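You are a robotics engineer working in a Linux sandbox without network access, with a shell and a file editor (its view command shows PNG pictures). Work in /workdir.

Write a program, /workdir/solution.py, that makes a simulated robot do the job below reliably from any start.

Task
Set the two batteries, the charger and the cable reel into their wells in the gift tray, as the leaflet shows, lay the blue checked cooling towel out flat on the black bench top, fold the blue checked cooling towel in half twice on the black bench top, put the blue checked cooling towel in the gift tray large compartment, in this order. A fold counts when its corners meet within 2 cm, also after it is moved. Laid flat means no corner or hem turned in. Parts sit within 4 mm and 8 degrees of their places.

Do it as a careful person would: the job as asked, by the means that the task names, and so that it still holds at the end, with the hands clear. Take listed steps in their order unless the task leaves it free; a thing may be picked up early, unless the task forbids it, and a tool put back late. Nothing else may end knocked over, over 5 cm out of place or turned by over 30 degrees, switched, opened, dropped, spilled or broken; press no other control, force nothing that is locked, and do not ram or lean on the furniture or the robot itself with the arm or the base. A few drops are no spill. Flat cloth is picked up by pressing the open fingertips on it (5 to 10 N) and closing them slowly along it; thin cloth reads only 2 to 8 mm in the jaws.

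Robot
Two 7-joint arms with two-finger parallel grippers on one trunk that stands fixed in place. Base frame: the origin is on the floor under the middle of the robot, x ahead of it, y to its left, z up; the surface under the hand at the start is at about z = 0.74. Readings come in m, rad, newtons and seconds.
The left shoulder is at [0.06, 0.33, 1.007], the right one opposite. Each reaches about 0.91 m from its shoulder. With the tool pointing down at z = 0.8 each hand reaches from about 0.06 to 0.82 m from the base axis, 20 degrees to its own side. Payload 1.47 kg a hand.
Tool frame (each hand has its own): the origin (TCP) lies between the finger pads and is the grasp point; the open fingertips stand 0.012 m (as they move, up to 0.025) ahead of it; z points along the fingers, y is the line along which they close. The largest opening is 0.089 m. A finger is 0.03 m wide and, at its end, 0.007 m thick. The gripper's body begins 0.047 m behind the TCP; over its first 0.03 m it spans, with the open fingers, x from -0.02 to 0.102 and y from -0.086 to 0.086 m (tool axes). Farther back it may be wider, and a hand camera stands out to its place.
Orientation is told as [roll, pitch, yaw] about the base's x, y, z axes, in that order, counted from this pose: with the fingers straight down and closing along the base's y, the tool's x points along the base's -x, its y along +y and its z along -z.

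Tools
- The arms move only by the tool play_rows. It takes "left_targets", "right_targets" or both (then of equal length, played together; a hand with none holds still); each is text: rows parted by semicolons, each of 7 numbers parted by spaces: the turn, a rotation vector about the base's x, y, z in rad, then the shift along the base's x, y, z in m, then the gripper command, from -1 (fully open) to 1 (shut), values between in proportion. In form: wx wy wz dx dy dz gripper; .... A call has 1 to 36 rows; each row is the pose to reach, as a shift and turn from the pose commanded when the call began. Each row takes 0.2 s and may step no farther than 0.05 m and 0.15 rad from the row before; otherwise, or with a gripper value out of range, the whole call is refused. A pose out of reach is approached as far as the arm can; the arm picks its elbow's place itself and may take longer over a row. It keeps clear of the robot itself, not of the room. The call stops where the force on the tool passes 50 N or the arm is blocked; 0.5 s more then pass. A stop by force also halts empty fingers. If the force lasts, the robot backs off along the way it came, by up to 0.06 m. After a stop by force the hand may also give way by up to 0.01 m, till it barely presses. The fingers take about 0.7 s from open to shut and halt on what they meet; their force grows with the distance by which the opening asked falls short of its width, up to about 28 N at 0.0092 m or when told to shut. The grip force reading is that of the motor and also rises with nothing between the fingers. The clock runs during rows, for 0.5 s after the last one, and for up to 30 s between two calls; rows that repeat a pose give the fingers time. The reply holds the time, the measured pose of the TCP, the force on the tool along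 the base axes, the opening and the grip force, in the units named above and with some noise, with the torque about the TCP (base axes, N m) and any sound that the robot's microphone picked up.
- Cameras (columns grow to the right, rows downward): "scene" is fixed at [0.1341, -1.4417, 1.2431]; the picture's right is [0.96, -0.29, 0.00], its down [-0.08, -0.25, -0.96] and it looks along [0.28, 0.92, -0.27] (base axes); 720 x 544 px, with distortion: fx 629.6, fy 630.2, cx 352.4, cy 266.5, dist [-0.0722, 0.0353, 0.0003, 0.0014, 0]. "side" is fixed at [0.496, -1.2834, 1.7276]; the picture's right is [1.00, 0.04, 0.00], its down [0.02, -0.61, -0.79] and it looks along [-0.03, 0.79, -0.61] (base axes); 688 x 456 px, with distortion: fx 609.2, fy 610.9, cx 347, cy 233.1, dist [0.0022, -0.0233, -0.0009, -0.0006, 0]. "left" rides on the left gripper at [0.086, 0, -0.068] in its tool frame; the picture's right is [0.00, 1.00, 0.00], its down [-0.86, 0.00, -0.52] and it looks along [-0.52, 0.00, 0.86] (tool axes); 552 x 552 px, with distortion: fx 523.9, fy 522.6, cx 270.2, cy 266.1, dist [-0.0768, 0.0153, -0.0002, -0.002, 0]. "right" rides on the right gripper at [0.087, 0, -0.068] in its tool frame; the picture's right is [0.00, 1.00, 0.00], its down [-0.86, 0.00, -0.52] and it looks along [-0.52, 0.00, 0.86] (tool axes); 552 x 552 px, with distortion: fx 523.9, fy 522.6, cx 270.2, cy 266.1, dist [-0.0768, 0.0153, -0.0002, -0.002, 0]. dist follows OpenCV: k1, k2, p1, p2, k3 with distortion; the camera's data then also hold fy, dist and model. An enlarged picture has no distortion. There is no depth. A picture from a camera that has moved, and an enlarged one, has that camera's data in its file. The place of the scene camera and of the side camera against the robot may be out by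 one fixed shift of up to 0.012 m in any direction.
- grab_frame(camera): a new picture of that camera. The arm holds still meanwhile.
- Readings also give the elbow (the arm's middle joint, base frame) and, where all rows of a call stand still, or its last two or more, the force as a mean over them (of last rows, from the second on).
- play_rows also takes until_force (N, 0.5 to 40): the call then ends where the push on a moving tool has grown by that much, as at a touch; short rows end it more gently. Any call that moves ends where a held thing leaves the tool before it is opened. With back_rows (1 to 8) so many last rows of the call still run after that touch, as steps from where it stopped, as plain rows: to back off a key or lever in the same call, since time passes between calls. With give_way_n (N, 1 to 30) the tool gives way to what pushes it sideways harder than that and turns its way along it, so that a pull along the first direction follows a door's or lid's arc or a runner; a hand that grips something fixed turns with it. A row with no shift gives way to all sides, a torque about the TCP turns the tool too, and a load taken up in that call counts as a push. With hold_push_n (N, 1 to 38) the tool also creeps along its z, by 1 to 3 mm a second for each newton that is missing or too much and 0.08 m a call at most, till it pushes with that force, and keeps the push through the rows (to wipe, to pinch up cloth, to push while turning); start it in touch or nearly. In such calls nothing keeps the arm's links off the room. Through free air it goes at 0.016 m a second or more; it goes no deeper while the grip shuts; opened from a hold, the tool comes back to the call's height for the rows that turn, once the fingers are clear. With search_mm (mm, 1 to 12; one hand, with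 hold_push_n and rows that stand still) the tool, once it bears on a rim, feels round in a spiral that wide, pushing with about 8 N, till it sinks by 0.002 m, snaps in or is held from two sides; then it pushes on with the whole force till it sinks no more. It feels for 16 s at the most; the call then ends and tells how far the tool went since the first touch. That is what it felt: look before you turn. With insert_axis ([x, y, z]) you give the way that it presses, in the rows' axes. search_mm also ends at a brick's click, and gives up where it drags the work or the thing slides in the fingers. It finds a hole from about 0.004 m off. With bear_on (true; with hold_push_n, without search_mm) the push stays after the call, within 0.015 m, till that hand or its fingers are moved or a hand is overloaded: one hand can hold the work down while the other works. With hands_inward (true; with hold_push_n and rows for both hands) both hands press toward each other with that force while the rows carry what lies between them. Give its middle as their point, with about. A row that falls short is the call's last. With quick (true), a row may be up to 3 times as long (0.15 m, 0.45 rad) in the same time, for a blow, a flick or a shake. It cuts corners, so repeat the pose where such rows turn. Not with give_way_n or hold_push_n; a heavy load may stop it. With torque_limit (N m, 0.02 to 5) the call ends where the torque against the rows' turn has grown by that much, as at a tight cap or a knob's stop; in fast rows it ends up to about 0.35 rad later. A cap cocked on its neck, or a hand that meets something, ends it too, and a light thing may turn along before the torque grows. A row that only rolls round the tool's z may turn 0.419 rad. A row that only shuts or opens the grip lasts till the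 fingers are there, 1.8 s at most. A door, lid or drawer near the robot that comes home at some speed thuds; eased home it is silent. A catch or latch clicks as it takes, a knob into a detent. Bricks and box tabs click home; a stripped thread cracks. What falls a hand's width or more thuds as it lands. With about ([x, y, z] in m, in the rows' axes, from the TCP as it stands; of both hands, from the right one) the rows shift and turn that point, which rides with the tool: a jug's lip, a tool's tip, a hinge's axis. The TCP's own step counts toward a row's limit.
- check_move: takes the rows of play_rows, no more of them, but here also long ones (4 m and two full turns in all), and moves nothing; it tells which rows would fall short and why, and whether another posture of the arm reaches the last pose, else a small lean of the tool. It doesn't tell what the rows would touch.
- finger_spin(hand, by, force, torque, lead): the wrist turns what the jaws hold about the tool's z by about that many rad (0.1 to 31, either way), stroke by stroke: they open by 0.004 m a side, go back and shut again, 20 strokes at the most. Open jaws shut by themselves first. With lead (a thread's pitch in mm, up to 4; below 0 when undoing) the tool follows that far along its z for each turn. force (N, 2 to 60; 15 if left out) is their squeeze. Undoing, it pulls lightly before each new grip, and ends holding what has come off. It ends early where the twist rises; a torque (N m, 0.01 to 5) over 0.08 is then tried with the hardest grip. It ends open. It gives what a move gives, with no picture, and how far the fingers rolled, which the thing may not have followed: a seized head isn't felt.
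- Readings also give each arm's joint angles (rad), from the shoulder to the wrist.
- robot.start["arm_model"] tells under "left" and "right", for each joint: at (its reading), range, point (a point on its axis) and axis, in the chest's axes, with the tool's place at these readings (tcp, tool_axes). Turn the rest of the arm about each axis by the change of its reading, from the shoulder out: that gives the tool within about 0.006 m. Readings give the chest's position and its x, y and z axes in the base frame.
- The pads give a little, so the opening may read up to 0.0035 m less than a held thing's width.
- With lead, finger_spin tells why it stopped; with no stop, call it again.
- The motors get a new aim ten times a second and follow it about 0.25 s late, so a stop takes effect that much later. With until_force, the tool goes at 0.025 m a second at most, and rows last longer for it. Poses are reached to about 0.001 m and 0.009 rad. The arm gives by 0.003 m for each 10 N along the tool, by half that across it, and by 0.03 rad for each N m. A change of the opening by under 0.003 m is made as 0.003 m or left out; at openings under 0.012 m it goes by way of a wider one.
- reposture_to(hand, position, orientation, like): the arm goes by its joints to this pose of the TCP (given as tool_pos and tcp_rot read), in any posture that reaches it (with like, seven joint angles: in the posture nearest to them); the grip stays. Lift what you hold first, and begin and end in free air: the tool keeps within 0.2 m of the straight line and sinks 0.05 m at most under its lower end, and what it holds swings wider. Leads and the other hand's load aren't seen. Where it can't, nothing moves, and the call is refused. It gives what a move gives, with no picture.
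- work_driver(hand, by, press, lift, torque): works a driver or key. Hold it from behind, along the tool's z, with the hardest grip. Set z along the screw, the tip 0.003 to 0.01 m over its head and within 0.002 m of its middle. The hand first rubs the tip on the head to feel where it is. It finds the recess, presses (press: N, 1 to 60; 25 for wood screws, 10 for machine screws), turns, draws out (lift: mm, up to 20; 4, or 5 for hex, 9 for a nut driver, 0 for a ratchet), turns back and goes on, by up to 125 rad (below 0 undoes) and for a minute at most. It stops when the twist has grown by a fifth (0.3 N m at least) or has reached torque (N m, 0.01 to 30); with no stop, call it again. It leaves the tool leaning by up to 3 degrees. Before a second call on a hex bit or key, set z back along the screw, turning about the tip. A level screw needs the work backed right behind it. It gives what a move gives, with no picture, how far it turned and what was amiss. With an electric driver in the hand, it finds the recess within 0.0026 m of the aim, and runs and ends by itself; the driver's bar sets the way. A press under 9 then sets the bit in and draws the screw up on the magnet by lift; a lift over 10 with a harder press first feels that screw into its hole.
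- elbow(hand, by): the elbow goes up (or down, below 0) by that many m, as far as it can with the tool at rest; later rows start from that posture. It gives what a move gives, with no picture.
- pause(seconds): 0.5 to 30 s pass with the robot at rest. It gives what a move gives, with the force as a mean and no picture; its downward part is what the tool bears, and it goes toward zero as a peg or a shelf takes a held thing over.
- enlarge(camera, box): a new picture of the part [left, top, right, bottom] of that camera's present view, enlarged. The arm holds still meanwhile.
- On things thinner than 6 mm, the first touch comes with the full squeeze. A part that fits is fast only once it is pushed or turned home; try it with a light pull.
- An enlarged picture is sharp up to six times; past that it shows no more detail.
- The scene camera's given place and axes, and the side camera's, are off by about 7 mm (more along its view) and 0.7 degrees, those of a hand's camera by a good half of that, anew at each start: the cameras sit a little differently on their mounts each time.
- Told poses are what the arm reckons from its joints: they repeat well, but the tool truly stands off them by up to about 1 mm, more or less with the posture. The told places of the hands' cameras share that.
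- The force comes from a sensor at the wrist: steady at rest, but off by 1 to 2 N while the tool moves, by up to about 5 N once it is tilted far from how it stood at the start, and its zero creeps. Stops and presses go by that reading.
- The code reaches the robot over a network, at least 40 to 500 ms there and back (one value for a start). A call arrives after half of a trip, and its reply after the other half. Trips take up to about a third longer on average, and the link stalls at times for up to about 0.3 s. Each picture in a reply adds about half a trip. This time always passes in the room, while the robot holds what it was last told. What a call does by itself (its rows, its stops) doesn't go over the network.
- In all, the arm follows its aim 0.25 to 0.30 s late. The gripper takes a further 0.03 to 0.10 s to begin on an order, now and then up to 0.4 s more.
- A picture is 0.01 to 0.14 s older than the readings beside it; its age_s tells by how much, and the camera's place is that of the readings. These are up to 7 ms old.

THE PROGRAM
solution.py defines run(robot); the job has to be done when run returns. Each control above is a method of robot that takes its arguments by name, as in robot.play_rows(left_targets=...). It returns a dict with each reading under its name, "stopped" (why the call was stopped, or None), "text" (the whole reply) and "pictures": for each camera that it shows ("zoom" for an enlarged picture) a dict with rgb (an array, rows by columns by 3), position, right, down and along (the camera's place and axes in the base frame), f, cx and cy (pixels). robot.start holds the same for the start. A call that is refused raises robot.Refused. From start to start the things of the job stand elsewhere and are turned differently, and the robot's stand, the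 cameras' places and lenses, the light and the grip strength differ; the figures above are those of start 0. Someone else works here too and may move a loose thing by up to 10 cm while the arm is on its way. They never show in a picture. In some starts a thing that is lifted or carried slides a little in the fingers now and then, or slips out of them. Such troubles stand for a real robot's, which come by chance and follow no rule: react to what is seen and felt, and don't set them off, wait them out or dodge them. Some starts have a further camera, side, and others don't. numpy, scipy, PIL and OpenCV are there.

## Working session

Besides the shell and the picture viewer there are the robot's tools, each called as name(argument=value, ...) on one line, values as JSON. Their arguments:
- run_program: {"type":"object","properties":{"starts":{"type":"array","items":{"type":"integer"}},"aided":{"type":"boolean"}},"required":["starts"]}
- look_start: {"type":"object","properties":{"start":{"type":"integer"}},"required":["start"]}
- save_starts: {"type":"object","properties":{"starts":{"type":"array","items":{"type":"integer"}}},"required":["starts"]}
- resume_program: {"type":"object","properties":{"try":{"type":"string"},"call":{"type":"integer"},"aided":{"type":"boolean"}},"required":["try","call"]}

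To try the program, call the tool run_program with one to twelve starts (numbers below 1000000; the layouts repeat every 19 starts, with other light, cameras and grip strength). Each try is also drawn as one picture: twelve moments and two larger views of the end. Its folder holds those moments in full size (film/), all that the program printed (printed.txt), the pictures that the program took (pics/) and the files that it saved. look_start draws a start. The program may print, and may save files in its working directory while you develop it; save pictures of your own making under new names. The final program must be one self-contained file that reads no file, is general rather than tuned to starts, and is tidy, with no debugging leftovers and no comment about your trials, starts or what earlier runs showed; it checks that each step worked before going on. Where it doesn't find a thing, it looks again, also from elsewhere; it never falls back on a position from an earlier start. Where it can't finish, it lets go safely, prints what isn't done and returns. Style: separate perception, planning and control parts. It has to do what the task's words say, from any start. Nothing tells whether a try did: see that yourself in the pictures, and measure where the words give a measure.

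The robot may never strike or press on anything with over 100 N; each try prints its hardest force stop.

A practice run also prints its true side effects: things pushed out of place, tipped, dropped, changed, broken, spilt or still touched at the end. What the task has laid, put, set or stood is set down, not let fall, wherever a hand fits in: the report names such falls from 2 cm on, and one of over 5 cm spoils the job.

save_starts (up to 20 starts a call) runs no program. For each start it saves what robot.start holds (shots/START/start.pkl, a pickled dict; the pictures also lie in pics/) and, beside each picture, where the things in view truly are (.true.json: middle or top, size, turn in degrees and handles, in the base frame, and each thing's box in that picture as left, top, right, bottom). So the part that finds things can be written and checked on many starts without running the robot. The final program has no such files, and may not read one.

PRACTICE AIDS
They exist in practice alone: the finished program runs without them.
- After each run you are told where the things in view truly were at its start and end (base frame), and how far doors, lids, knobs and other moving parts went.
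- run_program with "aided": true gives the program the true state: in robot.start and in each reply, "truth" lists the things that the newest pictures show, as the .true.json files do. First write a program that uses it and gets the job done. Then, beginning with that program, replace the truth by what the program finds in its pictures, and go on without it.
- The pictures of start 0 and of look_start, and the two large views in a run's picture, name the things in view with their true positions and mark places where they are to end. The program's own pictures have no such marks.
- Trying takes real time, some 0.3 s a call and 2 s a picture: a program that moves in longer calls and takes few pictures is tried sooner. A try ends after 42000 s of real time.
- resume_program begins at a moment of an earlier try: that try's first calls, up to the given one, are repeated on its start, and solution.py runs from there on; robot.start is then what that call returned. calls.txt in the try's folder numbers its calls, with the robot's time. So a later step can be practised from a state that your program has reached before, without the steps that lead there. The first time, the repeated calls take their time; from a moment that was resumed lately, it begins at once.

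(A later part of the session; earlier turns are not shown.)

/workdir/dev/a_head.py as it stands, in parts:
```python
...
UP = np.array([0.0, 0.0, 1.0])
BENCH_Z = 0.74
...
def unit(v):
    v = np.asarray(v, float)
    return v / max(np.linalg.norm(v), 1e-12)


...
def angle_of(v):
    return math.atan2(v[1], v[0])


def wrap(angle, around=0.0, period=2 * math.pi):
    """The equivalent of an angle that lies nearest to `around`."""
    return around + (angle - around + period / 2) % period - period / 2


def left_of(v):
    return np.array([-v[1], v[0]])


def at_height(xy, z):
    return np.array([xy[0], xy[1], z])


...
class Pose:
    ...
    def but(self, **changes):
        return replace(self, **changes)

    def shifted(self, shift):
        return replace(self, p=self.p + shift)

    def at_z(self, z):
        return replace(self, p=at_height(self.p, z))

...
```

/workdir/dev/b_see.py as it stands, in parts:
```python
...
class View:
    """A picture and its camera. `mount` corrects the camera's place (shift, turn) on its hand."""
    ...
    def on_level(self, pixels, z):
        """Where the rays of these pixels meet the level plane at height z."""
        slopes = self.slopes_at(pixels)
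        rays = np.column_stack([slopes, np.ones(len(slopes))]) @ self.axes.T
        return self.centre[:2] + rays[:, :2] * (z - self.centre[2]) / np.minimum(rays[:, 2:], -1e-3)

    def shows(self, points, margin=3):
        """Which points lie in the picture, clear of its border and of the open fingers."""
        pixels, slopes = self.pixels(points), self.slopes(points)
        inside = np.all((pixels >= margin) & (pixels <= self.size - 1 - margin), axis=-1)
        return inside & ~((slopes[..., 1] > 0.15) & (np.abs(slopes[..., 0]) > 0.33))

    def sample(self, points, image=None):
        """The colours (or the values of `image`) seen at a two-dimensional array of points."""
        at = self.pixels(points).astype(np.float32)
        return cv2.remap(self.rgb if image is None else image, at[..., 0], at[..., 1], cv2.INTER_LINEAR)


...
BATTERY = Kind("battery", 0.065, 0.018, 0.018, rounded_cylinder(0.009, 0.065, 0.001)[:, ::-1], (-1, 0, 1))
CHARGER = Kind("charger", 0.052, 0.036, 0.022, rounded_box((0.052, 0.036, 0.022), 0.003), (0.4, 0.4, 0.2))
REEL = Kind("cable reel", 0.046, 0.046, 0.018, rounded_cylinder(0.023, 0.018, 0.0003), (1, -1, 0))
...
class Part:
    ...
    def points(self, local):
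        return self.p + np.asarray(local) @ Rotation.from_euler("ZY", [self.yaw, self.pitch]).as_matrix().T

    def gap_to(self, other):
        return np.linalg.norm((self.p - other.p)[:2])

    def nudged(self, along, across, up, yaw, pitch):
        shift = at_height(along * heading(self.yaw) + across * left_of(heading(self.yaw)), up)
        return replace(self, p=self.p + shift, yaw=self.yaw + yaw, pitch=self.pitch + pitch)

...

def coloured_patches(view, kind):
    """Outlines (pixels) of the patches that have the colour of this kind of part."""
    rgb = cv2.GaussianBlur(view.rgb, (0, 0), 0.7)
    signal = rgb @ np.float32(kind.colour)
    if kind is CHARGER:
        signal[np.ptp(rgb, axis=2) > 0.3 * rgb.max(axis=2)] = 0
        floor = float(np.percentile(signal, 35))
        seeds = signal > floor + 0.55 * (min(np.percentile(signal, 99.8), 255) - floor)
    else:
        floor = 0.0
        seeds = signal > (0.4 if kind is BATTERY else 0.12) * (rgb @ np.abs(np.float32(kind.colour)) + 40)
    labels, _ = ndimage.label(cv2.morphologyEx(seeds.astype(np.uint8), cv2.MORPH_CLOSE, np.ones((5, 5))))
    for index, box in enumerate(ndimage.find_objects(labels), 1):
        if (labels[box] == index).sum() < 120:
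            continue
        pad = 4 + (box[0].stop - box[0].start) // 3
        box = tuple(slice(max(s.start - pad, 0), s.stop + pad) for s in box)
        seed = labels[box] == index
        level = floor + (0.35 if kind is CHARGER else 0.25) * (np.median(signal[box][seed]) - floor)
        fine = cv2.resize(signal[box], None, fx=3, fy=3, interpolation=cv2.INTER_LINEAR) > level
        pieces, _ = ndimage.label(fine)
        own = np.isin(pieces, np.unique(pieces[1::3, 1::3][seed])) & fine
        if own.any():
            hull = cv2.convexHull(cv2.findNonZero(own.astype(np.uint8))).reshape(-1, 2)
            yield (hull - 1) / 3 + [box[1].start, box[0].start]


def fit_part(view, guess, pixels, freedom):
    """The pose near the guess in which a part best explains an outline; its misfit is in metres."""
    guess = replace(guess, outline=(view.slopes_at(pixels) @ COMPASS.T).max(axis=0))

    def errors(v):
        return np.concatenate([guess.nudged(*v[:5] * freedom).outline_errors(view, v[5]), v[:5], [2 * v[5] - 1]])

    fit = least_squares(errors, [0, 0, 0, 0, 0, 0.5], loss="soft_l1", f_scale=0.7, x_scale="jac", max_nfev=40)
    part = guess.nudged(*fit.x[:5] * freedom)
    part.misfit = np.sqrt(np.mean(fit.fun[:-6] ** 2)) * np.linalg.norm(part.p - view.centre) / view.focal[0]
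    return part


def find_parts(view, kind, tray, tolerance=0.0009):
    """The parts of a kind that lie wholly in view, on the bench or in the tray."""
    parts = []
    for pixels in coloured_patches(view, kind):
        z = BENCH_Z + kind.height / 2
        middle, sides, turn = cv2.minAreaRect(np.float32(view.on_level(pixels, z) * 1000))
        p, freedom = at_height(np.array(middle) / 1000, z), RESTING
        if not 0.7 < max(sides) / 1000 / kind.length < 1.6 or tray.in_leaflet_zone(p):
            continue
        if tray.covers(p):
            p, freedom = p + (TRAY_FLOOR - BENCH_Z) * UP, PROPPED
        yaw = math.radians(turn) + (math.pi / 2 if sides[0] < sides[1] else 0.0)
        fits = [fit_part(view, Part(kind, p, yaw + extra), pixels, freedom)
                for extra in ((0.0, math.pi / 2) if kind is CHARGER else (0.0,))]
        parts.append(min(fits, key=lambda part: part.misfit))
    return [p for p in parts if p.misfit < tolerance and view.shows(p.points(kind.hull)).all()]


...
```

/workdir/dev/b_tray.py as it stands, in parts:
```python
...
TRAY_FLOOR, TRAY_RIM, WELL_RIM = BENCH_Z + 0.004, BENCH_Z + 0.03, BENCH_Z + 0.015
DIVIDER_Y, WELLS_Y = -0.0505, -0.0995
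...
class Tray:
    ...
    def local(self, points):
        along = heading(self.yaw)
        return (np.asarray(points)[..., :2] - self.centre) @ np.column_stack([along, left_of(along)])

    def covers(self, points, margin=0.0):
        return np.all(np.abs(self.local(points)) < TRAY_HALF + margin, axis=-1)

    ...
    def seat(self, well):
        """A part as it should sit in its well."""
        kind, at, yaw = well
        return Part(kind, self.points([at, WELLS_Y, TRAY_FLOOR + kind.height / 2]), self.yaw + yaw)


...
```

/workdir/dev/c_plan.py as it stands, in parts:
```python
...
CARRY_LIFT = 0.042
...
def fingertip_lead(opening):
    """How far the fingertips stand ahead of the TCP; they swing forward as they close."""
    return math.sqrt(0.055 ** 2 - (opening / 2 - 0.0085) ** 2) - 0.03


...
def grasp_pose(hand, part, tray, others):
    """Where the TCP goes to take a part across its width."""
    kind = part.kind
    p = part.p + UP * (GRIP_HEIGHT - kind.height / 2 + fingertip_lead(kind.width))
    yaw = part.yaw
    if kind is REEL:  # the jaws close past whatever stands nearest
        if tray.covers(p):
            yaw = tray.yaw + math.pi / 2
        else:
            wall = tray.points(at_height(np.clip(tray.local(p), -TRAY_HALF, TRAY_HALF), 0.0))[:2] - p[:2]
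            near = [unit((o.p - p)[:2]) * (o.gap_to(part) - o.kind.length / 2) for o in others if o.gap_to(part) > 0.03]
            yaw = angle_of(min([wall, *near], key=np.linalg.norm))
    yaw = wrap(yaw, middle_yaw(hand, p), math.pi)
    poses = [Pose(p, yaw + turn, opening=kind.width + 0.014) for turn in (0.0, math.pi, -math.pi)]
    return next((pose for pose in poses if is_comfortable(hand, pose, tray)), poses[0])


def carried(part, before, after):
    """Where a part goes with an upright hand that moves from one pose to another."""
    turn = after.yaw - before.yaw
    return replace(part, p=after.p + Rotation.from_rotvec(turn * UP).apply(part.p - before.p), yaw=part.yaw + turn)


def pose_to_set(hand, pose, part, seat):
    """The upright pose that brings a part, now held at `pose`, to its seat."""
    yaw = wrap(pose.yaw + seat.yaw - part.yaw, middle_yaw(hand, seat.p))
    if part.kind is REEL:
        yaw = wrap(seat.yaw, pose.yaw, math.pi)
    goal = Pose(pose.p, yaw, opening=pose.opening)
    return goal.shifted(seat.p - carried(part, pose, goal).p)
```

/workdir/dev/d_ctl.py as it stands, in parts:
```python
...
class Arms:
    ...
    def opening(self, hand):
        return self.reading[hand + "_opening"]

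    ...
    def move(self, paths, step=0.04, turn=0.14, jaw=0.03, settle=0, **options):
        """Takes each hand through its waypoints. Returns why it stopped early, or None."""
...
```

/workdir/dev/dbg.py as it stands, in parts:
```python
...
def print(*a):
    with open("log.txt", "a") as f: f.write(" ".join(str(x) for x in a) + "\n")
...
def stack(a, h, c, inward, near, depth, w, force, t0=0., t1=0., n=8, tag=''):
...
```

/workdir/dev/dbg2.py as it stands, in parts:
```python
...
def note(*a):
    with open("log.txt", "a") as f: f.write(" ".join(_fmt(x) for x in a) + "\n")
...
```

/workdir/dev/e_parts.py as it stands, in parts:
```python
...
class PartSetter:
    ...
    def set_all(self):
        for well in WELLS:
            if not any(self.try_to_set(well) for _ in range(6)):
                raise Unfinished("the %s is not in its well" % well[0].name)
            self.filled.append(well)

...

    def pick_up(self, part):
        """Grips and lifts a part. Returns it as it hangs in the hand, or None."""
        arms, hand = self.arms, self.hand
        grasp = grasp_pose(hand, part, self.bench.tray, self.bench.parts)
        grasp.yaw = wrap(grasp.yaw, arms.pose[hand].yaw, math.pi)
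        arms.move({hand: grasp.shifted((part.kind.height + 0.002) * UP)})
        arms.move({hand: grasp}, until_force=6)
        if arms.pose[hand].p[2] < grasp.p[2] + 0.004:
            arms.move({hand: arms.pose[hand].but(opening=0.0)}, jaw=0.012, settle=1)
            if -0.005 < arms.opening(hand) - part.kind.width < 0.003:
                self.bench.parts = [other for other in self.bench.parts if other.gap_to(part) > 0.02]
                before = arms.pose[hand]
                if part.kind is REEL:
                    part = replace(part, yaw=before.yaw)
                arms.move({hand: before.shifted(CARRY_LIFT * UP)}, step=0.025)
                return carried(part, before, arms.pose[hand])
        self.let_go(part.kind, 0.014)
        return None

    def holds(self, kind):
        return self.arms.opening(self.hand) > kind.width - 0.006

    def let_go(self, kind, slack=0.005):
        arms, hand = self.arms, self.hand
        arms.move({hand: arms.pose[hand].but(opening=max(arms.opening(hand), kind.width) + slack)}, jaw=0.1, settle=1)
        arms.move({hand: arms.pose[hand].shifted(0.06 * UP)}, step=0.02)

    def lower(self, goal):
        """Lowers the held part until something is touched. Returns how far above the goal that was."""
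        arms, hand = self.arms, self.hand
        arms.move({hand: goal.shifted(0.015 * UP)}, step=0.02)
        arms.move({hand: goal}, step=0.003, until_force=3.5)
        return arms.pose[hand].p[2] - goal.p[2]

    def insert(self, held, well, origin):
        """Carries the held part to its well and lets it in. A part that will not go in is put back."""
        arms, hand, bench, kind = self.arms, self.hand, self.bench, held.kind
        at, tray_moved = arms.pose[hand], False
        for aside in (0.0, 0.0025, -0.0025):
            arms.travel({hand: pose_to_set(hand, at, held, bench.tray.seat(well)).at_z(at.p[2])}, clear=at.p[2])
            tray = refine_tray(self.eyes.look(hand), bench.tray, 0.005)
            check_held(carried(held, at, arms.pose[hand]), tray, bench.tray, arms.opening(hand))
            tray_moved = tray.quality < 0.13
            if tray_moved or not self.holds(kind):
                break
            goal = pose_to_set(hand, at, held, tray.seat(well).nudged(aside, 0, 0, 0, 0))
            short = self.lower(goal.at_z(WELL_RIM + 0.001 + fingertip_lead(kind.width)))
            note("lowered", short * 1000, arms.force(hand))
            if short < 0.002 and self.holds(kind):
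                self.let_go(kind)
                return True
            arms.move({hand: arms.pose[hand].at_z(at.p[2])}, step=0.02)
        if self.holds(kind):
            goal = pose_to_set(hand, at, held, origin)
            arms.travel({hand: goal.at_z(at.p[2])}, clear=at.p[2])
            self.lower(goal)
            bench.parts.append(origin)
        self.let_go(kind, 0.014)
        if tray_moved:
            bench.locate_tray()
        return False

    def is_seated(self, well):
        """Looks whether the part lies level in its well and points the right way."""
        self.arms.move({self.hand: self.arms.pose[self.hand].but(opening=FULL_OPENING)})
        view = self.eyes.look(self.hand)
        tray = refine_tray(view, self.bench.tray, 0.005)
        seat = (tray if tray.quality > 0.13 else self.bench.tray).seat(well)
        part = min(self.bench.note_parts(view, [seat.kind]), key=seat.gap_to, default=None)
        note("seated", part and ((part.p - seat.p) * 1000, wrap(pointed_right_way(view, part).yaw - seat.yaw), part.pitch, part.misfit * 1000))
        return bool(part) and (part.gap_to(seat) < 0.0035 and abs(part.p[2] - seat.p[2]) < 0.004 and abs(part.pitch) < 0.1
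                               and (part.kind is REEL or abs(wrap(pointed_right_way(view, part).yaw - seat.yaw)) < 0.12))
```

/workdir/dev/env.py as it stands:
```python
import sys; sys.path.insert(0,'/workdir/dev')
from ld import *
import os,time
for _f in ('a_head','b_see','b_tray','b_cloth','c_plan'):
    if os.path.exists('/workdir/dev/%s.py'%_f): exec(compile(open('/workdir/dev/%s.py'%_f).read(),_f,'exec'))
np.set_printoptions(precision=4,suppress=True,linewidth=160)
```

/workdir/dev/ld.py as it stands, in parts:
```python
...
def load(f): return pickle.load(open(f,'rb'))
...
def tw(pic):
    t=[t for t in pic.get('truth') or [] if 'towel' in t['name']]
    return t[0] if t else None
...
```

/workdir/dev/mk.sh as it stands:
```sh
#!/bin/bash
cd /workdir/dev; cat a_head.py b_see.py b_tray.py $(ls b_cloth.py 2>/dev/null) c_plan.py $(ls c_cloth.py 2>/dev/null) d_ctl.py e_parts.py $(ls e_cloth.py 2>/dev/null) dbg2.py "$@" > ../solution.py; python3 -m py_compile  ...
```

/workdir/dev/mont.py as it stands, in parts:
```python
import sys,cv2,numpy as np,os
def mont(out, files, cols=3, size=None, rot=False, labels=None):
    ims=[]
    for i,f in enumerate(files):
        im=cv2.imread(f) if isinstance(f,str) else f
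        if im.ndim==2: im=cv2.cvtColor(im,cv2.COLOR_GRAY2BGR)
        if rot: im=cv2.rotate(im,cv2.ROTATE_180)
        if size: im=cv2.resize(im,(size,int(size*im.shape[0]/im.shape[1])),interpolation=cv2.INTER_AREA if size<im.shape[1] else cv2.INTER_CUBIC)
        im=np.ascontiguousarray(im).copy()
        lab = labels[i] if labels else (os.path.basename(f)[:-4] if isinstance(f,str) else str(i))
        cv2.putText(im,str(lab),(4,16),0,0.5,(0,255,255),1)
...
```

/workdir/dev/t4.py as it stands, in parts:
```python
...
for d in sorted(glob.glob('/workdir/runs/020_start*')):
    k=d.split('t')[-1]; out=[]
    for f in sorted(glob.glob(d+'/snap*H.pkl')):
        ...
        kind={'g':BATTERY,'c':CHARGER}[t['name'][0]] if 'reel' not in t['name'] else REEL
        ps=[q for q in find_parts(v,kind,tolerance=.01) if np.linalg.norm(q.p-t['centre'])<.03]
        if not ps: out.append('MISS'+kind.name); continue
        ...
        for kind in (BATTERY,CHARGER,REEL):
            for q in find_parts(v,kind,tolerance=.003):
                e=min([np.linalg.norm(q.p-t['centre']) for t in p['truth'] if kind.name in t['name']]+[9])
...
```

```bash
cd /workdir && for s in 0 6 2 5 8 10; do echo == $s; grep -v '^mount' runs/023_start$s/log.txt | cut -c1-150 | head -22; done
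```

```text
== 0
< get_to_know snap 20 t 92 real 77 None
held bat 22 [0.1 0.7 0.3] 0 o 0.018 tray [ 1.4 -0.2] 0.181
lowered -0.498 [ 0.4  0.3 -0.1]
seated ([ 0.303  6.591 -5.056] 0.012 -0.003 0.318)
< try_to_set snap 24 t 118 real 100 False
< try_to_set snap 26 t 127 real 108 False
< try_to_set snap 28 t 136 real 114 False
< try_to_set snap 30 t 146 real 122 False
STOP stopped in row 1 (right hand): the force on the tool passed its limit at 50 N (the readings are from after the stop); the commanded pose is now t
< try_to_set snap 32 t 154 real 129 False
< try_to_set snap 34 t 165 real 140 False
== 6
< get_to_know snap 20 t 101 real 80 None
held bat 22 [ 0.4 -0.7 -0.2] 1 o 0.018 tray [ 0.6 -0.5] 0.299
lowered 0.202 [ 0.  -0.2 -0.3]
seated ([ 1.106 -0.875 -0.832] 0.000 -0.016 0.229)
< try_to_set snap 24 t 129 real 104 True
held bat 26 [-1.2 -0.2  0.2] 2 o 0.018 tray [ 0.5 -0. ] 0.283
lowered -0.098 [-0.1  0.  -0.2]
seated ([-0.528 -0.48  -0.773] 0.003 -0.043 0.348)
< try_to_set snap 28 t 156 real 125 True
STOP stopped in row 1 (right hand): the held thing left the tool; the commanded pose is now the measured one 174.900 [ 0.323 -0.263  0.812]
held cha 31 [-199.7   27.   -41.8] 0 o 0.000 tray [ 0.7 -0.3] 0.268
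< try_to_set snap 32 t 183 real 145 False
held cha 35 [-0.4  1.1 -0.4] 0 o 0.036 tray [ 1.1 -0.2] 0.246
lowered 0.527 [ 0.   0.1 -0.3]
seated ([ 0.38   2.26  -3.215] 0.000 0.049 0.081)
< try_to_set snap 37 t 215 real 171 True
held cab 39 [ 0.4 -0.6  0.3] 0 o 0.045 tray [-0.5  0. ] 0.282
lowered -0.754 [0.  0.2 0.4]
seated ([ 0.781 -0.883 -0.285] 0.008 -0.107 0.535)
< try_to_set snap 41 t 245 real 195 False
< try_to_set snap 43 t 257 real 205 False
< try_to_set snap 45 t 268 real 215 False
== 2
< get_to_know snap 20 t 85 real 73 None
held bat 22 [0.  1.  0.6] 2 o 0.018 tray [ 0.2 -0. ] 0.314
lowered -0.398 [-0.1 -0.1 -0.3]
seated ([-0.926 -1.032 -0.213] 0.003 -0.030 0.285)
< try_to_set snap 24 t 108 real 94 True
held bat 26 [-0.8  0.4  0.2] 2 o 0.018 tray [-0.6 -0.3] 0.312
lowered -0.598 [ 0.2 -0.5  0.7]
seated ([-1.137  1.485 -2.233] 0.001 0.026 0.374)
< try_to_set snap 28 t 130 real 113 True
held cha 33 [-0.5  0.5  0.6] 0 o 0.036 tray [-0.8 -0.2] 0.332
lowered -0.073 [-0.3  0.   0.3]
seated ([-1.023 -2.967 -3.81 ] 0.002 -0.023 0.091)
< try_to_set snap 35 t 163 real 140 True
held cab 37 [ 0.2  1.2 -0.4] 0 o 0.046 tray [-1.8 -0.3] 0.304
lowered -0.054 [2.  0.9 2. ]
seated ([ 0.374 -0.978 -0.113] 0.007 -0.094 0.476)
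< try_to_set snap 39 t 186 real 161 True
== 5
< get_to_know snap 20 t 104 real 83 None
held bat 22 [ 0.3 -0.2 -1.2] 0 o 0.018 tray [ 0.  -0.4] 0.302
lowered 0.702 [ 0.2 -0.4 -0.6]
seated ([-0.699 -0.716 -0.518] -0.011 -0.032 0.281)
< try_to_set snap 24 t 133 real 107 True
held bat 26 [-0.1 -0.7 -0.2] 0 o 0.018 tray [-0.1 -0.3] 0.278
lowered 0.102 [ 0.1 -0.1 -0.2]
seated ([-0.303  1.557 -2.07 ] 0.002 0.019 0.317)
< try_to_set snap 28 t 160 real 127 True
held cha 30 [-0.9  0.1  0.2] 0 o 0.036 tray [0. 0.] 0.309
lowered 0.327 [ 0.3 -0.3 -0.2]
seated ([-0.872  1.5   -3.252] 0.007 0.028 0.225)
< try_to_set snap 32 t 189 real 150 True
held cab 34 [ 0.9 -0.6 -0. ] 0 o 0.046 tray [-1.3 -0.3] 0.339
lowered 0.246 [ 0.3 -0.1 -0.1]
seated ([-0.653 -1.847 -0.094] -0.178 -0.080 0.249)
< try_to_set snap 36 t 221 real 173 True
== 8
< get_to_know snap 20 t 91 real 75 None
held bat 22 [-0.7  0.4  0.9] 2 o 0.018 tray [-1.  -0.3] 0.256
lowered 0.202 [ 0.  -0.1 -0.4]
seated ([ 0.474 -0.398 -1.325] 0.013 -0.039 0.446)
< try_to_set snap 24 t 117 real 98 True
held bat 26 [-1.  -1.8 -0.9] 1 o 0.018 tray [-1.2  0. ] 0.324
lowered 0.102 [ 0.  -0.1 -0.2]
seated ([-1.037 -2.253 -0.583] 0.009 -0.024 0.148)
< try_to_set snap 28 t 140 real 116 True
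held cha 30 [-0.4  1.4  0.8] 0 o 0.036 tray [-0.5 -1.5] 0.181
lowered 3.527 [ 0.  -0.6 -0.1]
held cha 31 [-0.4  1.5  1. ] 0 o 0.036 tray [-2.3 -1.4] 0.204
lowered -0.273 [ 0.  -0.3 -0.4]
seated ([-1.788 -3.945  4.579] 3.073 0.175 0.601)
< try_to_set snap 33 t 170 real 142 False
held cha 40 [ 0.4  3.1 -1.8] 0 o 0.036 tray [-1.7 -1. ] 0.198
lowered 9.527 [-0.3 -0.2  0.3]
held cha 41 [-0.4  2.5 -1.8] 0 o 0.036 tray [-1.7 -1.1] 0.205
lowered 9.227 [ 0.  -0.3 -0.5]
held cha 42 [-0.4  2.7 -1.9] 0 o 0.036 tray [-1.6 -1.2] 0.200
lowered 9.427 [-0.5 -0.1 -0.1]
< try_to_set snap 43 t 215 real 186 False
== 10
< get_to_know snap 20 t 92 real 76 None
held bat 22 [ 0.4 -1.1 -2.2] 1 o 0.018 tray [ 0.2 -0.2] 0.252
lowered 1.102 [-0.1  0.1 -0.1]
seated ([-0.664  1.149 -2.901] 0.001 0.015 0.395)
< try_to_set snap 24 t 119 real 100 True
held bat 26 [-0.9  1.   0.1] 1 o 0.018 tray [ 0.6 -0.4] 0.292
lowered 0.802 [ 0.1  0.5 -0.2]
seated ([-1.176  1.129 -2.011] -0.002 0.021 0.353)
< try_to_set snap 28 t 150 real 124 True
held cha 30 [ 0.2 -0.2  0.5] 0 o 0.036 tray [ 0.3 -0.5] 0.280
lowered 0.927 [-0.4  0.4  0.2]
seated ([-0.881  0.661 -3.248] -0.007 0.026 0.087)
< try_to_set snap 32 t 177 real 147 True
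held cab 34 [-0.3  0.3  0.7] 1 o 0.046 tray [-0.5 -0.3] 0.319
lowered -0.154 [0.  0.1 0.1]
seated ([-1.684 -1.031 -0.233] -0.136 -0.107 0.446)
< try_to_set snap 36 t 204 real 168 False
< try_to_set snap 38 t 223 real 183 False
< try_to_set snap 40 t 235 real 195 False
STOP stopped in row 2 (right hand): the held thing left the tool; the commanded pose is now the measured one 246.200 [ 0.593 -0.339  0.816]
held cab 42 [ -1.7   0.3 -31. ] 16 o 0.000 tray [ 3.2 -0.5] 0.313
< try_to_set snap 43 t 251 real 210 False
```

```bash
cd /workdir && python3 dev/ld.py 4 400 runs/023_start0/snap_023* runs/023_start8/snap_03[02]* runs/023_start10/snap_035*
```

```text
(no output)
```

View /workdir/v/a.jpg

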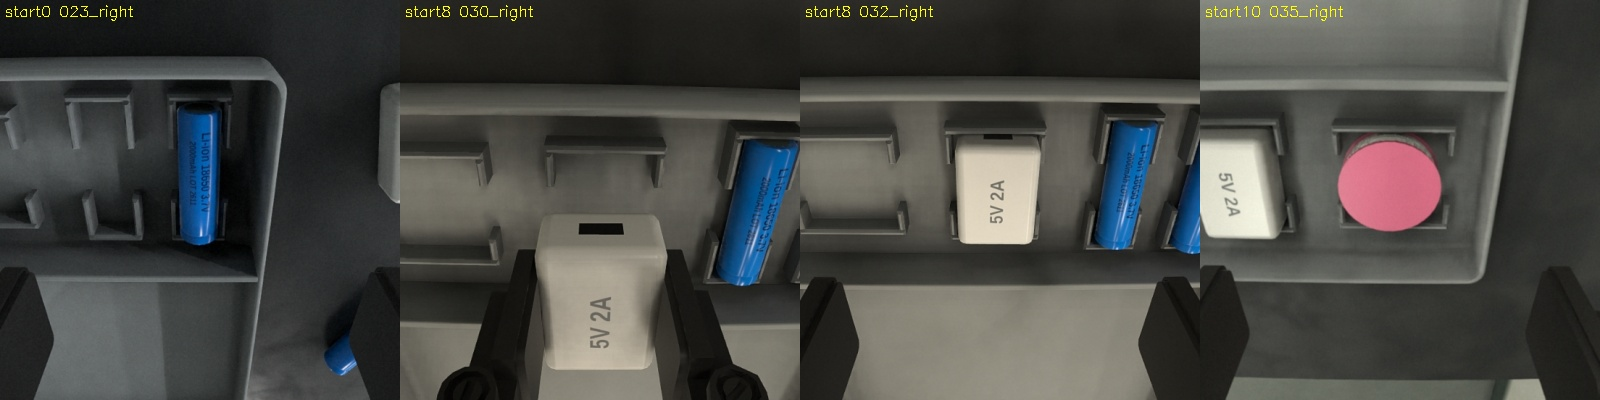

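```bash
cd /workdir/dev && python3 - <<'E'
s=open('b_see.py').read()
i=s.index("def coloured_patches"); j=s.index("def fit_part")
s=s[:i]+'''def coloured_patches(view, kind):
    """Outlines (pixels) of the patches that have the colour of this kind of part."""
    rgb = cv2.GaussianBlur(view.rgb, (0, 0), 0.7)
    signal = rgb @ np.float32(kind.colour)
    if kind is CHARGER:
        signal[np.ptp(rgb, axis=2) > 0.3 * rgb.max(axis=2)] = 0
        dark, light = np.percentile(signal, [35, 99.8])
        levels = [(signal > dark + share * (light - dark), 0.35) for share in (0.35, 0.55, 0.8)]
    else:
        least = (0.4 if kind is BATTERY else 0.12) * (rgb @ np.abs(np.float32(kind.colour)) + 40)
        levels = [(signal > least, 0.25)]
    for seeds, share in levels:
        labels, _ = ndimage.label(cv2.morphologyEx(seeds.astype(np.uint8), cv2.MORPH_CLOSE, np.ones((5, 5))))
        for index, box in enumerate(ndimage.find_objects(labels), 1):
            if not 120 < (labels[box] == index).sum() < 60000:
                continue
            pad = 4 + (box[0].stop - box[0].start) // 3
            box = tuple(slice(max(s.start - pad, 0), s.stop + pad) for s in box)
            seed = labels[box] == index
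            ground = np.percentile(signal[box][~seed], 60) if kind is CHARGER else 0.0
            level = ground + share * (np.median(signal[box][seed]) - ground)
            fine = cv2.resize(signal[box], None, fx=3, fy=3, interpolation=cv2.INTER_LINEAR) > level
            pieces, _ = ndimage.label(fine)
            own = np.isin(pieces, np.unique(pieces[1::3, 1::3][seed])) & fine
            if own.any():
                hull = cv2.convexHull(cv2.findNonZero(own.astype(np.uint8))).reshape(-1, 2)
                yield (hull - 1) / 3 + [box[1].start, box[0].start]


'''+s[j:]
s=s.replace('''    return [p for p in parts if p.misfit < tolerance and view.shows(p.points(kind.hull)).all()]
''','''    parts = sorted((p for p in parts if p.misfit < tolerance and view.shows(p.points(kind.hull)).all()),
                   key=lambda part: part.misfit)
    return [part for k, part in enumerate(parts) if all(part.gap_to(better) > 0.015 for better in parts[:k])]
''')
open('b_see.py','w').write(s)
s=open('c_plan.py').read()
s=s.replace('''    yaw = part.yaw
    if kind is REEL:  #''','''    yaw, slack = part.yaw, 0.008 if tray.covers(p, 0.02) else 0.014
    if tray.covers(p) and tray.local(p)[1] < DIVIDER_Y:
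        p[2] = max(p[2], WELL_RIM + 0.001 + fingertip_lead(kind.width))
    if kind is REEL:  #''').replace("opening=kind.width + 0.014) for","opening=kind.width + slack) for")
open('c_plan.py','w').write(s)
s=open('e_parts.py').read()
i=s.index("    def pick_up"); j=s.index("    def lower(self")
s=s[:i]+'''    def pick_up(self, part):
        """Grips and lifts a part. Returns it as it hangs in the hand, or None."""
        arms, hand, kind = self.arms, self.hand, part.kind
        grasp = grasp_pose(hand, part, self.bench.tray, self.bench.parts)
        grasp.yaw = wrap(grasp.yaw, arms.pose[hand].yaw, math.pi)
        arms.move({hand: grasp.shifted(0.026 * UP)})
        if arms.move({hand: grasp}, step=0.004, until_force=5):
            arms.move({hand: arms.pose[hand].shifted(0.0015 * UP)})
        if arms.pose[hand].p[2] < grasp.p[2] + 0.005:
            arms.move({hand: arms.pose[hand].but(opening=max(kind.width - 0.02, 0.0))}, jaw=0.012, settle=1)
            before = arms.pose[hand]
            if self.holds(kind):
                arms.move({hand: before.shifted(CARRY_LIFT * UP)}, step=0.025)
            if self.holds(kind):
                self.bench.parts = [other for other in self.bench.parts if other.gap_to(part) > 0.02]
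                return carried(replace(part, yaw=before.yaw) if kind is REEL else part, before, arms.pose[hand])
        self.let_go(kind, 0.06)
        return None

    def holds(self, kind):
        return -0.006 < self.arms.opening(self.hand) - kind.width < 0.004

    def let_go(self, kind, rise):
        arms, hand = self.arms, self.hand
        arms.move({hand: arms.pose[hand].but(opening=max(arms.opening(hand), kind.width) + 0.005)}, jaw=0.1, settle=1)
        arms.move({hand: arms.pose[hand].shifted(rise * UP)}, step=0.02)

'''+s[j:]
s=s.replace("self.let_go(kind)\n","self.let_go(kind, 0.025)\n").replace("self.let_go(kind, 0.014)","self.let_go(kind, 0.06)")
s=s.replace("""            goal = pose_to_set(hand, at, held, tray.seat(well).nudged(aside, 0, 0, 0, 0))
""","""            bench.tray = replace(bench.tray, centre=bench.tray.centre + (tray.seat(well).p - bench.tray.seat(well).p)[:2])
            goal = pose_to_set(hand, at, held, tray.seat(well).nudged(aside, 0, 0, 0, 0))
""")
i=s.index("    def is_seated")
s=s[:i]+'''    def is_seated(self, well):
        """Feels the top of the part under the hand: one that rests on the brackets stands too high."""
        arms, hand = self.arms, self.hand
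        top = TRAY_FLOOR + well[0].height + fingertip_lead(0.0)
        arms.move({hand: arms.pose[hand].but(opening=0.0)})
        error = self.lower(arms.pose[hand].at_z(top - 0.004)) - 0.004
        arms.move({hand: arms.pose[hand].at_z(0.83)})
        note("seated", error * 1000)
        return abs(error) < 0.002
'''
s=s.replace("        arms.move({hand: goal.shifted(0.015 * UP)}, step=0.02)\n","        arms.move({hand: goal.at_z(min(goal.p[2] + 0.018, arms.pose[hand].p[2]))}, step=0.02)\n")
s=s.replace("range(6)):","range(8)):")
open('e_parts.py','w').write(s)
E
sed -i 's/find_parts(v,kind,tolerance=.01)/find_parts(v,kind,TR,tolerance=.01)/; s/find_parts(v,kind,tolerance=.003)/find_parts(v,kind,TR)/' t4.py
sed -i "s/    k=d.split('t')\[-1\]; out=\[\]/    k=d.split('t')[-1]; out=[]; TR=Tray(np.array([t for t in load(glob.glob(d+'\/snap*T.pkl')[0])['truth'] if t['name']=='gift tray'][0]['centre'][:2]),0.)/" t4.py; python3 t4.py > /tmp/o; head -10 /tmp/o | grep -o 'ch [^|]*' | tr '\n' ' '; tail -10 /tmp/o
```

```text
ch [-0.4  0.3] -0.2 mf 0.19  ch [ 1.4 -0.9] 0.0 mf 0.13  ch [0.9 0.6] -1.0 mf 0.22  ch [1.9 0. ] 0.0 mf 0.15  ch [-0.1 -0.2] 0.2 mf 0.14  ch [0.3 0.8] -0.3 mf 0.14  ch [-0.3 -0.1] -0.1 mf 0.12  ch [ 1.8 -0.2] 0.7 mf 0.21  ch [ 0.7 -0.4] -0.3 mf 0.15  ch [-1.3 -0. ] -0.9 mf 0.40  0 ba0.3 ch0.2 | | ba0.3 ca0.1 |
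1 ba0.2 ba0.3 ch0.1 | ca0.2 | ba0.3 ca0.2 |
12 ba0.2 ch0.2 | | ba0.2 ca0.2 |
16 ba0.2 ba0.3 ch0.1 | | ca0.2 |
18 ba0.2 ba0.2 ca0.1 | | ba0.2 ca0.2 |
3 ch0.2 | | ba0.3 ca0.3 |
4 ch0.2 | ba0.3 | ba0.2 ca0.1 |
6 ch0.2 | ba0.3 ca0.2 | ba0.3 ca0.3 |
7 ba0.3 | ba0.2 | ba0.3 ca0.4 |
9 ch0.2 | ba0.3 | ba0.2 ca0.3 |
```

```bash
cd /workdir/dev && cat > b_cloth.py <<'E'


# ---------------------------------------------------------------- perception: the towel

TOWEL_LONG, TOWEL_SHORT = 0.39, 0.285
CLOTH_Z = BENCH_Z + 0.001


@dataclass(eq=False)
class Corner:
    """A square corner of the towel's outline. `blunt` is how much of its tip is missing (m)."""
    p: np.ndarray
    inward: np.ndarray
    sides: tuple
    blunt: float
    score: float


def fit_line(points):
    """A point on the best line through some points, its direction from first to last, and the scatter."""
    middle = points.mean(axis=0)
    _, spread, axes = np.linalg.svd(points - middle, full_matrices=False)
    return middle, axes[0] * np.sign(axes[0] @ (points[-1] - points[0])), spread[1] / math.sqrt(len(points))


def crossing(a, along_a, b, along_b):
    return a + along_a * ((b - a) @ left_of(along_b)) / (along_a @ left_of(along_b))


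class Sheet:
    """The towel as one picture shows it, mapped onto a level plane. `allowed` tells where it may lie."""
    SPACING = 0.002

    def __init__(self, view, allowed, z=CLOTH_Z):
        self.view, self.z = view, z
        middle = view.on_level(view.middle, z)[0]
        self.cell = max(np.linalg.norm(at_height(middle, z) - view.centre) / 480, 0.0005)
        self.origin = middle - 340 * self.cell
        grid = self.origin + self.cell * np.stack(np.meshgrid(np.arange(680), np.arange(680)), axis=-1)
        grid = np.dstack([grid, np.full(grid.shape[:2], z)])
        self.rgb = cv2.GaussianBlur(view.sample(grid), (0, 0), 0.8)
        self.known = view.shows(grid) & allowed(grid)
        self.blueness = (self.rgb[..., 2] - self.rgb[..., 0]) / (self.rgb[..., 2] + self.rgb[..., 0] + 20)
        self.mask = self._segment()
        self.area = self.mask.sum() * self.cell ** 2
        self.outline, self.sure = self._trace()

    def _segment(self):
        blue = self.known & (self.blueness > 0.17) & (self.rgb[..., 2] > 50)
        if blue.sum() < 100:
            return np.zeros_like(blue)
        light = self.rgb[..., 2]
        size = round(0.03 / self.cell) | 1
        near = cv2.dilate(blue.astype(np.uint8), np.ones((size, size))) > 0
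        ground = np.median(light[self.known & ~near]) if (self.known & ~near).any() else 40.0
        level = ground + 0.4 * (np.median(light[blue]) - ground)
        mask = self.known & near & ((light > level) | (self.blueness > 0.12) & (light > (level + ground) / 2))
        labels, count = ndimage.label(cv2.morphologyEx(mask.astype(np.uint8), cv2.MORPH_OPEN, np.ones((3, 3))))
        if not count:
            return np.zeros_like(blue)
        return ndimage.binary_fill_holes(labels == 1 + np.argmax(ndimage.sum(blue, labels, range(1, count + 1))))

    def _trace(self):
        """The outline, counter-clockwise at even spacing, and where it is not just the end of the view."""
        contours, _ = cv2.findContours(self.mask.astype(np.uint8), cv2.RETR_EXTERNAL, cv2.CHAIN_APPROX_NONE)
        if self.area < 4e-4:
            return np.zeros((0, 2)), np.zeros(0, bool)
        cells = max(contours, key=len).reshape(-1, 2)[::-1]
        points = self.origin + self.cell * ndimage.gaussian_filter1d(cells.astype(float), 1.0, axis=0, mode="wrap")
        run = np.concatenate([[0], np.cumsum(np.linalg.norm(np.diff(points, axis=0), axis=1))])
        at = np.arange(0, run[-1], self.SPACING)
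        outline = np.column_stack([np.interp(at, run, points[:, k]) for k in (0, 1)])
        return outline, self.value(cv2.erode(self.known.astype(np.uint8), np.ones((7, 7))), outline) > 0

    def value(self, image, points):
        cells = np.clip(np.round((np.asarray(points) - self.origin) / self.cell).astype(int), 0, len(image) - 1)
        return image[cells[..., 1], cells[..., 0]]

    @functools.cached_property
    def stripes(self):
        """Per cell, the strength of the check's edges, with four times their direction as the phase."""
        smooth = cv2.GaussianBlur(self.blueness, (0, 0), 0.001 / self.cell)
        slope = np.gradient(smooth, axis=1) + 1j * np.gradient(smooth, axis=0)
        size = round(0.005 / self.cell) | 1
        return slope ** 4 / (np.abs(slope) ** 2 + 1e-9) * cv2.erode(self.mask.astype(np.uint8), np.ones((size, size)))

    def alignment(self, points, direction):
        """How well the check at these points runs along and across a direction, from -1 to 1."""
        stripes = self.value(self.stripes, points)
        return float(np.real(stripes.sum() * np.exp(-4j * angle_of(direction))) / (np.abs(stripes).sum() + 1e-12))

    def corner_at(self, index, skip, span):
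        """The corner formed by the outline's stretches before and after a point, if they are square."""
        lines = []
        for way in (1, -1):
            at = (index + way * np.arange(round(skip / self.SPACING), round(span / self.SPACING) + 1)) % len(self.outline)
            if not self.sure[at].all():
                return None
            lines.append(fit_line(self.outline[at]))
        (a, first, rough_a), (b, second, rough_b) = lines
        skew = wrap(angle_of(second) - angle_of(first) - math.pi / 2)
        if abs(skew) > 0.4 or max(rough_a, rough_b) > 0.0015:
            return None
        p, inward = crossing(a, first, b, second), unit(first + second)
        u, v = np.meshgrid(*[np.arange(0.003, 0.04, 0.001)] * 2)
        patch = p + u[..., None] * first + v[..., None] * second
        aligned = self.alignment(patch, inward + left_of(inward))
        blunt = max(0.0, float(np.min((self.outline - p)[np.linalg.norm(self.outline - p, axis=1) < 0.06] @ inward,
                                      initial=0.06)))
        score = aligned - 1.2 * abs(skew) - 250 * max(rough_a, rough_b)
        return Corner(p, inward, (first, second), blunt, score)

    @functools.cached_property
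    def corners(self):
        """The outline's square corners at which the check runs with both edges, best first."""
        count, found = len(self.outline), []
        if count < 60:
            return []
        before, after = self.outline - np.roll(self.outline, 15, axis=0), np.roll(self.outline, -15, axis=0) - self.outline
        turn = np.arctan2(before[:, 0] * after[:, 1] - before[:, 1] * after[:, 0], np.sum(before * after, axis=1))
        for index in np.flatnonzero(turn > 0.7)[::2]:
            for skip, span, handicap in ((0.005, 0.03, 0.1), (0.006, 0.05, 0.0), (0.02, 0.06, 0.1)):
                corner = self.corner_at(index, skip, span)
                if corner and corner.blunt < 0.03:
                    found.append(replace(corner, score=corner.score - handicap))
        found.sort(key=lambda corner: -corner.score)
        best = []
        for corner in found:
            if corner.score > -0.2 and all(np.linalg.norm(corner.p - other.p) > 0.025 for other in best):
                best.append(corner)
        return best
E
cat >> env.py <<'E'
def draw(sh, tw=None, half=None):
    im=np.clip(sh.rgb[...,::-1]*(0.5+0.5*sh.known[...,None]),0,255).astype(np.uint8).copy()
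    px=lambda p: tuple(int(round(v)) for v in (np.asarray(p)[:2]-sh.origin)/sh.cell)
    for p,s in zip(sh.outline,sh.sure): cv2.circle(im,px(p),0,(0,255,0) if s else (0,0,255),1)
    if tw:
        for c in tw['own_corners']: cv2.circle(im,px(c),3,(255,0,255),-1)
    for c in sh.corners:
        for d in c.sides: cv2.line(im,px(c.p),px(c.p+d*.03),(0,160,255),2)
    if len(sh.outline):
        m=(sh.outline.max(0)+sh.outline.min(0))/2; h=int((half or np.ptp(sh.outline,axis=0).max()/2+.03)/sh.cell); cx,cy=px(m)
        im=cv2.copyMakeBorder(im,h,h,h,h,0)[cy:cy+2*h,cx:cx+2*h]
    else: m=sh.origin+340*sh.cell; h=340
    im=cv2.resize(im.transpose(1,0,2)[::-1,::-1],(400,400),interpolation=cv2.INTER_AREA).copy()
    for c in sh.corners:
        q=200-(c.p-m)[::-1]/sh.cell/h*200; cv2.putText(im,'%.2f b%.0f'%(c.score,c.blunt*1000),(int(np.clip(q[0]-30,0,320)),int(np.clip(q[1]-8,30,390))),0,.45,(0,255,255),1)
    return im
E
cat > t8.py <<'E'
from env import *
fs=[f for a in sys.argv[3:] for f in sorted(glob.glob('/workdir/runs/'+a))]
ims=[];lab=[]
for f in fs:
    p=load(f); v=View(p,p.get('mount',np.zeros(6))); t0=time.time()
    sh=Sheet(v,lambda g:(g[...,0]>.2)&(g[...,1]>-.4)); sh.corners
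    ims.append(draw(sh,tw(p))); lab.append(f.split('/')[-2][:3]+'s'+f.split('/')[-2][9:]+' '+f.split('/')[-1][5:8]+' A%.2f'%(sh.area/TOWEL_LONG/TOWEL_SHORT))
print(len(fs),time.time()-t0)
mont('/workdir/v/a.jpg',ims,int(sys.argv[1]),int(sys.argv[2]),labels=lab)
E
python3 t8.py 5 340 '020_start*/snap_001*'; ls -d ../runs/00[5-9]* ../runs/01[0-2]* | tr '\n' ' '
```

```text
10 0.18930745124816895
../runs/005_start1 ../runs/005_start10 ../runs/005_start12 ../runs/005_start14 ../runs/005_start2 ../runs/005_start3 ../runs/005_start4 ../runs/005_start5 ../runs/005_start6 ../runs/005_start7 ../runs/005_start8 ../runs/005_start9 ../runs/006_start16 ../runs/006_start18 ../runs/007_start16 ../runs/007_start18 ../runs/008_start18 ../runs/009_start18 ../runs/010_start18 ../runs/011_start18 ../runs/012_start18 
```

View /workdir/v/a.jpg

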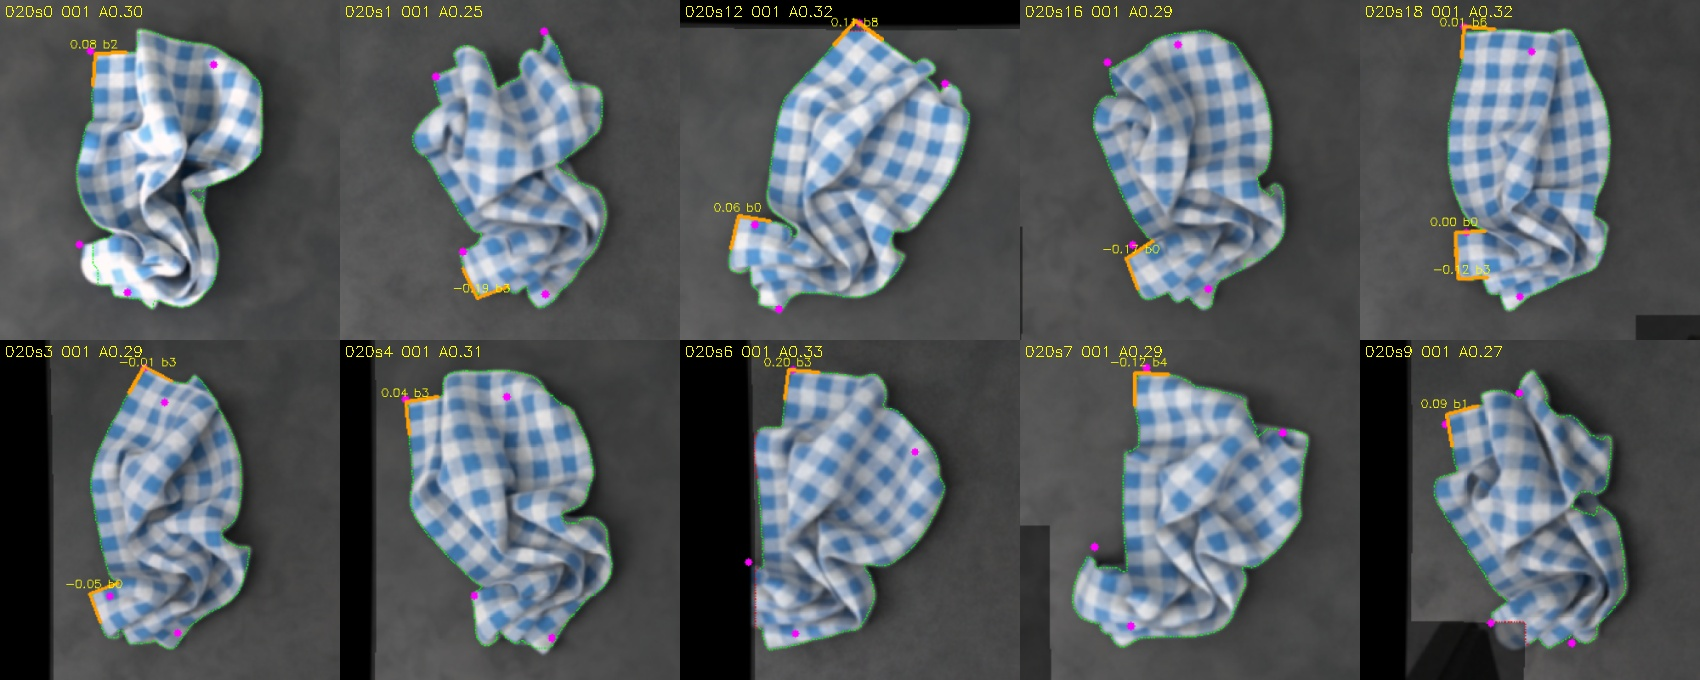

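```bash
cd /workdir/dev && python3 - <<'E'
s=open('b_cloth.py').read()
i=s.index("    @functools.cached_property\n    def stripes"); j=s.index("    def corner_at")
s=s[:i]+'''    def check_waves(self, p, first, second, size=CHECK):
        """The check's waves along two directions in a square patch: size near 1 where it lies flat and square."""
        steps = np.arange(0.002, 0.002 + size, 0.001) + 0.0005
        patch = self.value(self.blueness, p + steps[:, None, None] * first + steps[:, None] * second)
        patch = (patch - patch.mean()) / (patch.std() + 1e-3)
        wave = np.exp(-2j * math.pi * steps / CHECK)
        return 2.3 * np.array([(patch.mean(axis=1) * wave).mean(), (patch.mean(axis=0) * wave).mean()]) * math.sqrt(2)

'''+s[j:]
i=s.index("        u, v = np.meshgrid(*[np.arange(0.003"); j=s.index("        blunt = max(")
s=s[:i]+"        waves = self.check_waves(p, first, second)\n        aligned = np.abs(waves).min()\n"+s[j:]
s=s.replace("return Corner(p, inward, (first, second), blunt, score)","c = Corner(p, inward, (first, second), blunt, score); c.w = waves; return c").replace("found.append(replace(corner, score=corner.score - handicap))","corner.score -= handicap; found.append(corner)")
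s=s.replace("CLOTH_Z =","CHECK = 0.03\nCLOTH_Z =").replace("round(0.03 / self.cell) | 1","round(0.07 / self.cell) | 1")
open('b_cloth.py','w').write(s)
E
cat > t9.py <<'E'
from env import *
R=[]
for f in sorted(glob.glob('/workdir/runs/0[012]*/snap_*')):
    if f.split('/')[3][:3] in('002','003','021','022','023') or (f.split('/')[3][:3]=='020' and 'leftS' not in f) or '_z' in f: continue
    p=load(f)
    if 'rgb' not in p or not tw(p) or p['position'][2]<1.0: continue
    sh=Sheet(View(p),lambda g:(g[...,0]>.2)&(g[...,1]>-.4)); cs=np.array(tw(p)['own_corners'])
    for c in sh.corners:
        d=np.linalg.norm(cs[:,:2]-c.p,axis=1); R.append((int(d.argmin()) if d.min()<.014 else -1,f.split('/')[3][:3],round(tw(p)['lies_open'],1),c))
pickle.dump([(r[0],r[1],r[2],vars(r[3])) for r in R],open('/tmp/R.pkl','wb'))
for k in (0,1,2,3,-1):
    print(k,*['%.1f:%+d,%+d'%(c.score,*np.round(np.angle(c.w)/2/np.pi*30)) for kk,_,o,c in R if kk==k and c.score>.3][:60])
E
python3 t9.py
```

```text
0 1.0:-9,+5 1.0:-9,+8 0.4:-9,+6 1.1:-8,+3 1.1:-10,+1 0.8:-10,+3 1.4:-5,+4 1.4:-7,+2 1.3:-5,+4 1.2:+2,-7 1.2:+3,-5 1.2:-15,+11 0.8:-9,+2 1.1:-6,-4
1 1.3:+3,+7 1.3:+5,+8 1.0:+6,+6 1.2:+4,+8 1.1:+3,+8 1.2:+4,+6 1.2:+8,+3 1.1:+9,+2
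2 1.4:-12,+7 1.4:-12,+7 1.4:-12,+7 1.1:-11,+14 1.3:-11,+9 1.2:-12,+8 1.4:-11,+8 1.2:+10,+13
3 0.6:-11,-8 1.1:-12,-6 1.3:-12,-7 0.5:-2,-11 1.2:-12,-8 1.1:-11,-6 1.1:-12,-7 1.1:-12,-6 1.4:-11,-7 1.2:-10,-7 1.2:-13,-7 1.2:-12,-7 0.4:-12,-6 0.3:+1,-8 1.0:-2,-11 0.7:-6,-11 0.5:-13,+6 0.7:-8,-14 1.2:-12,-7 1.2:-10,-7 1.1:-10,-5 1.1:-11,-7 1.1:-11,-7 1.4:-11,-8 1.1:-11,-6 1.2:-13,-7
-1 1.2:-6,+4 0.7:-3,-12 0.7:+5,-13 0.6:+5,-13 1.2:-9,+8 0.8:+7,-10 0.4:+13,+8 1.0:+8,-10 0.8:-10,+5 0.7:+1,-10 0.4:+6,-12 0.7:+2,-11 0.7:+0,-10 0.7:-11,+1 0.8:+0,-9 0.6:+1,-9 1.2:-7,+3 0.8:+2,-13 0.4:+11,-3 0.9:+5,+7 0.4:+4,+1 0.8:-11,+2 0.6:-2,+4 1.2:+9,+3 0.5:+7,+4 0.4:+12,+8 0.9:+4,+6 0.9:+5,+6 1.3:+8,+2 0.6:+8,-4 1.1:+7,+4 0.8:+7,+11 1.1:+8,-13 0.4:-11,+15 0.8:+4,+12 0.7:+4,+5 0.6:+7,+12 1.0:+3,+13 0.6:+2,+13 0.6:-12,-6 0.3:+8,+5 1.3:+11,+7 0.5:+8,-5 0.7:+10,+10 0.7:+8,+8 0.5:+7,+6 0.3:+5,-9 0.4:+9,+6 0.4:+6,-8 0.7:-8,-12 0.6:+4,+2 1.4:+3,-3 1.0:-10,+2 1.4:+11,-12 1.0:+8,+12 0.5:-9,+1 1.2:+9,+9 1.1:+1,-9 0.4:-5,-3 1.2:+3,+11
```

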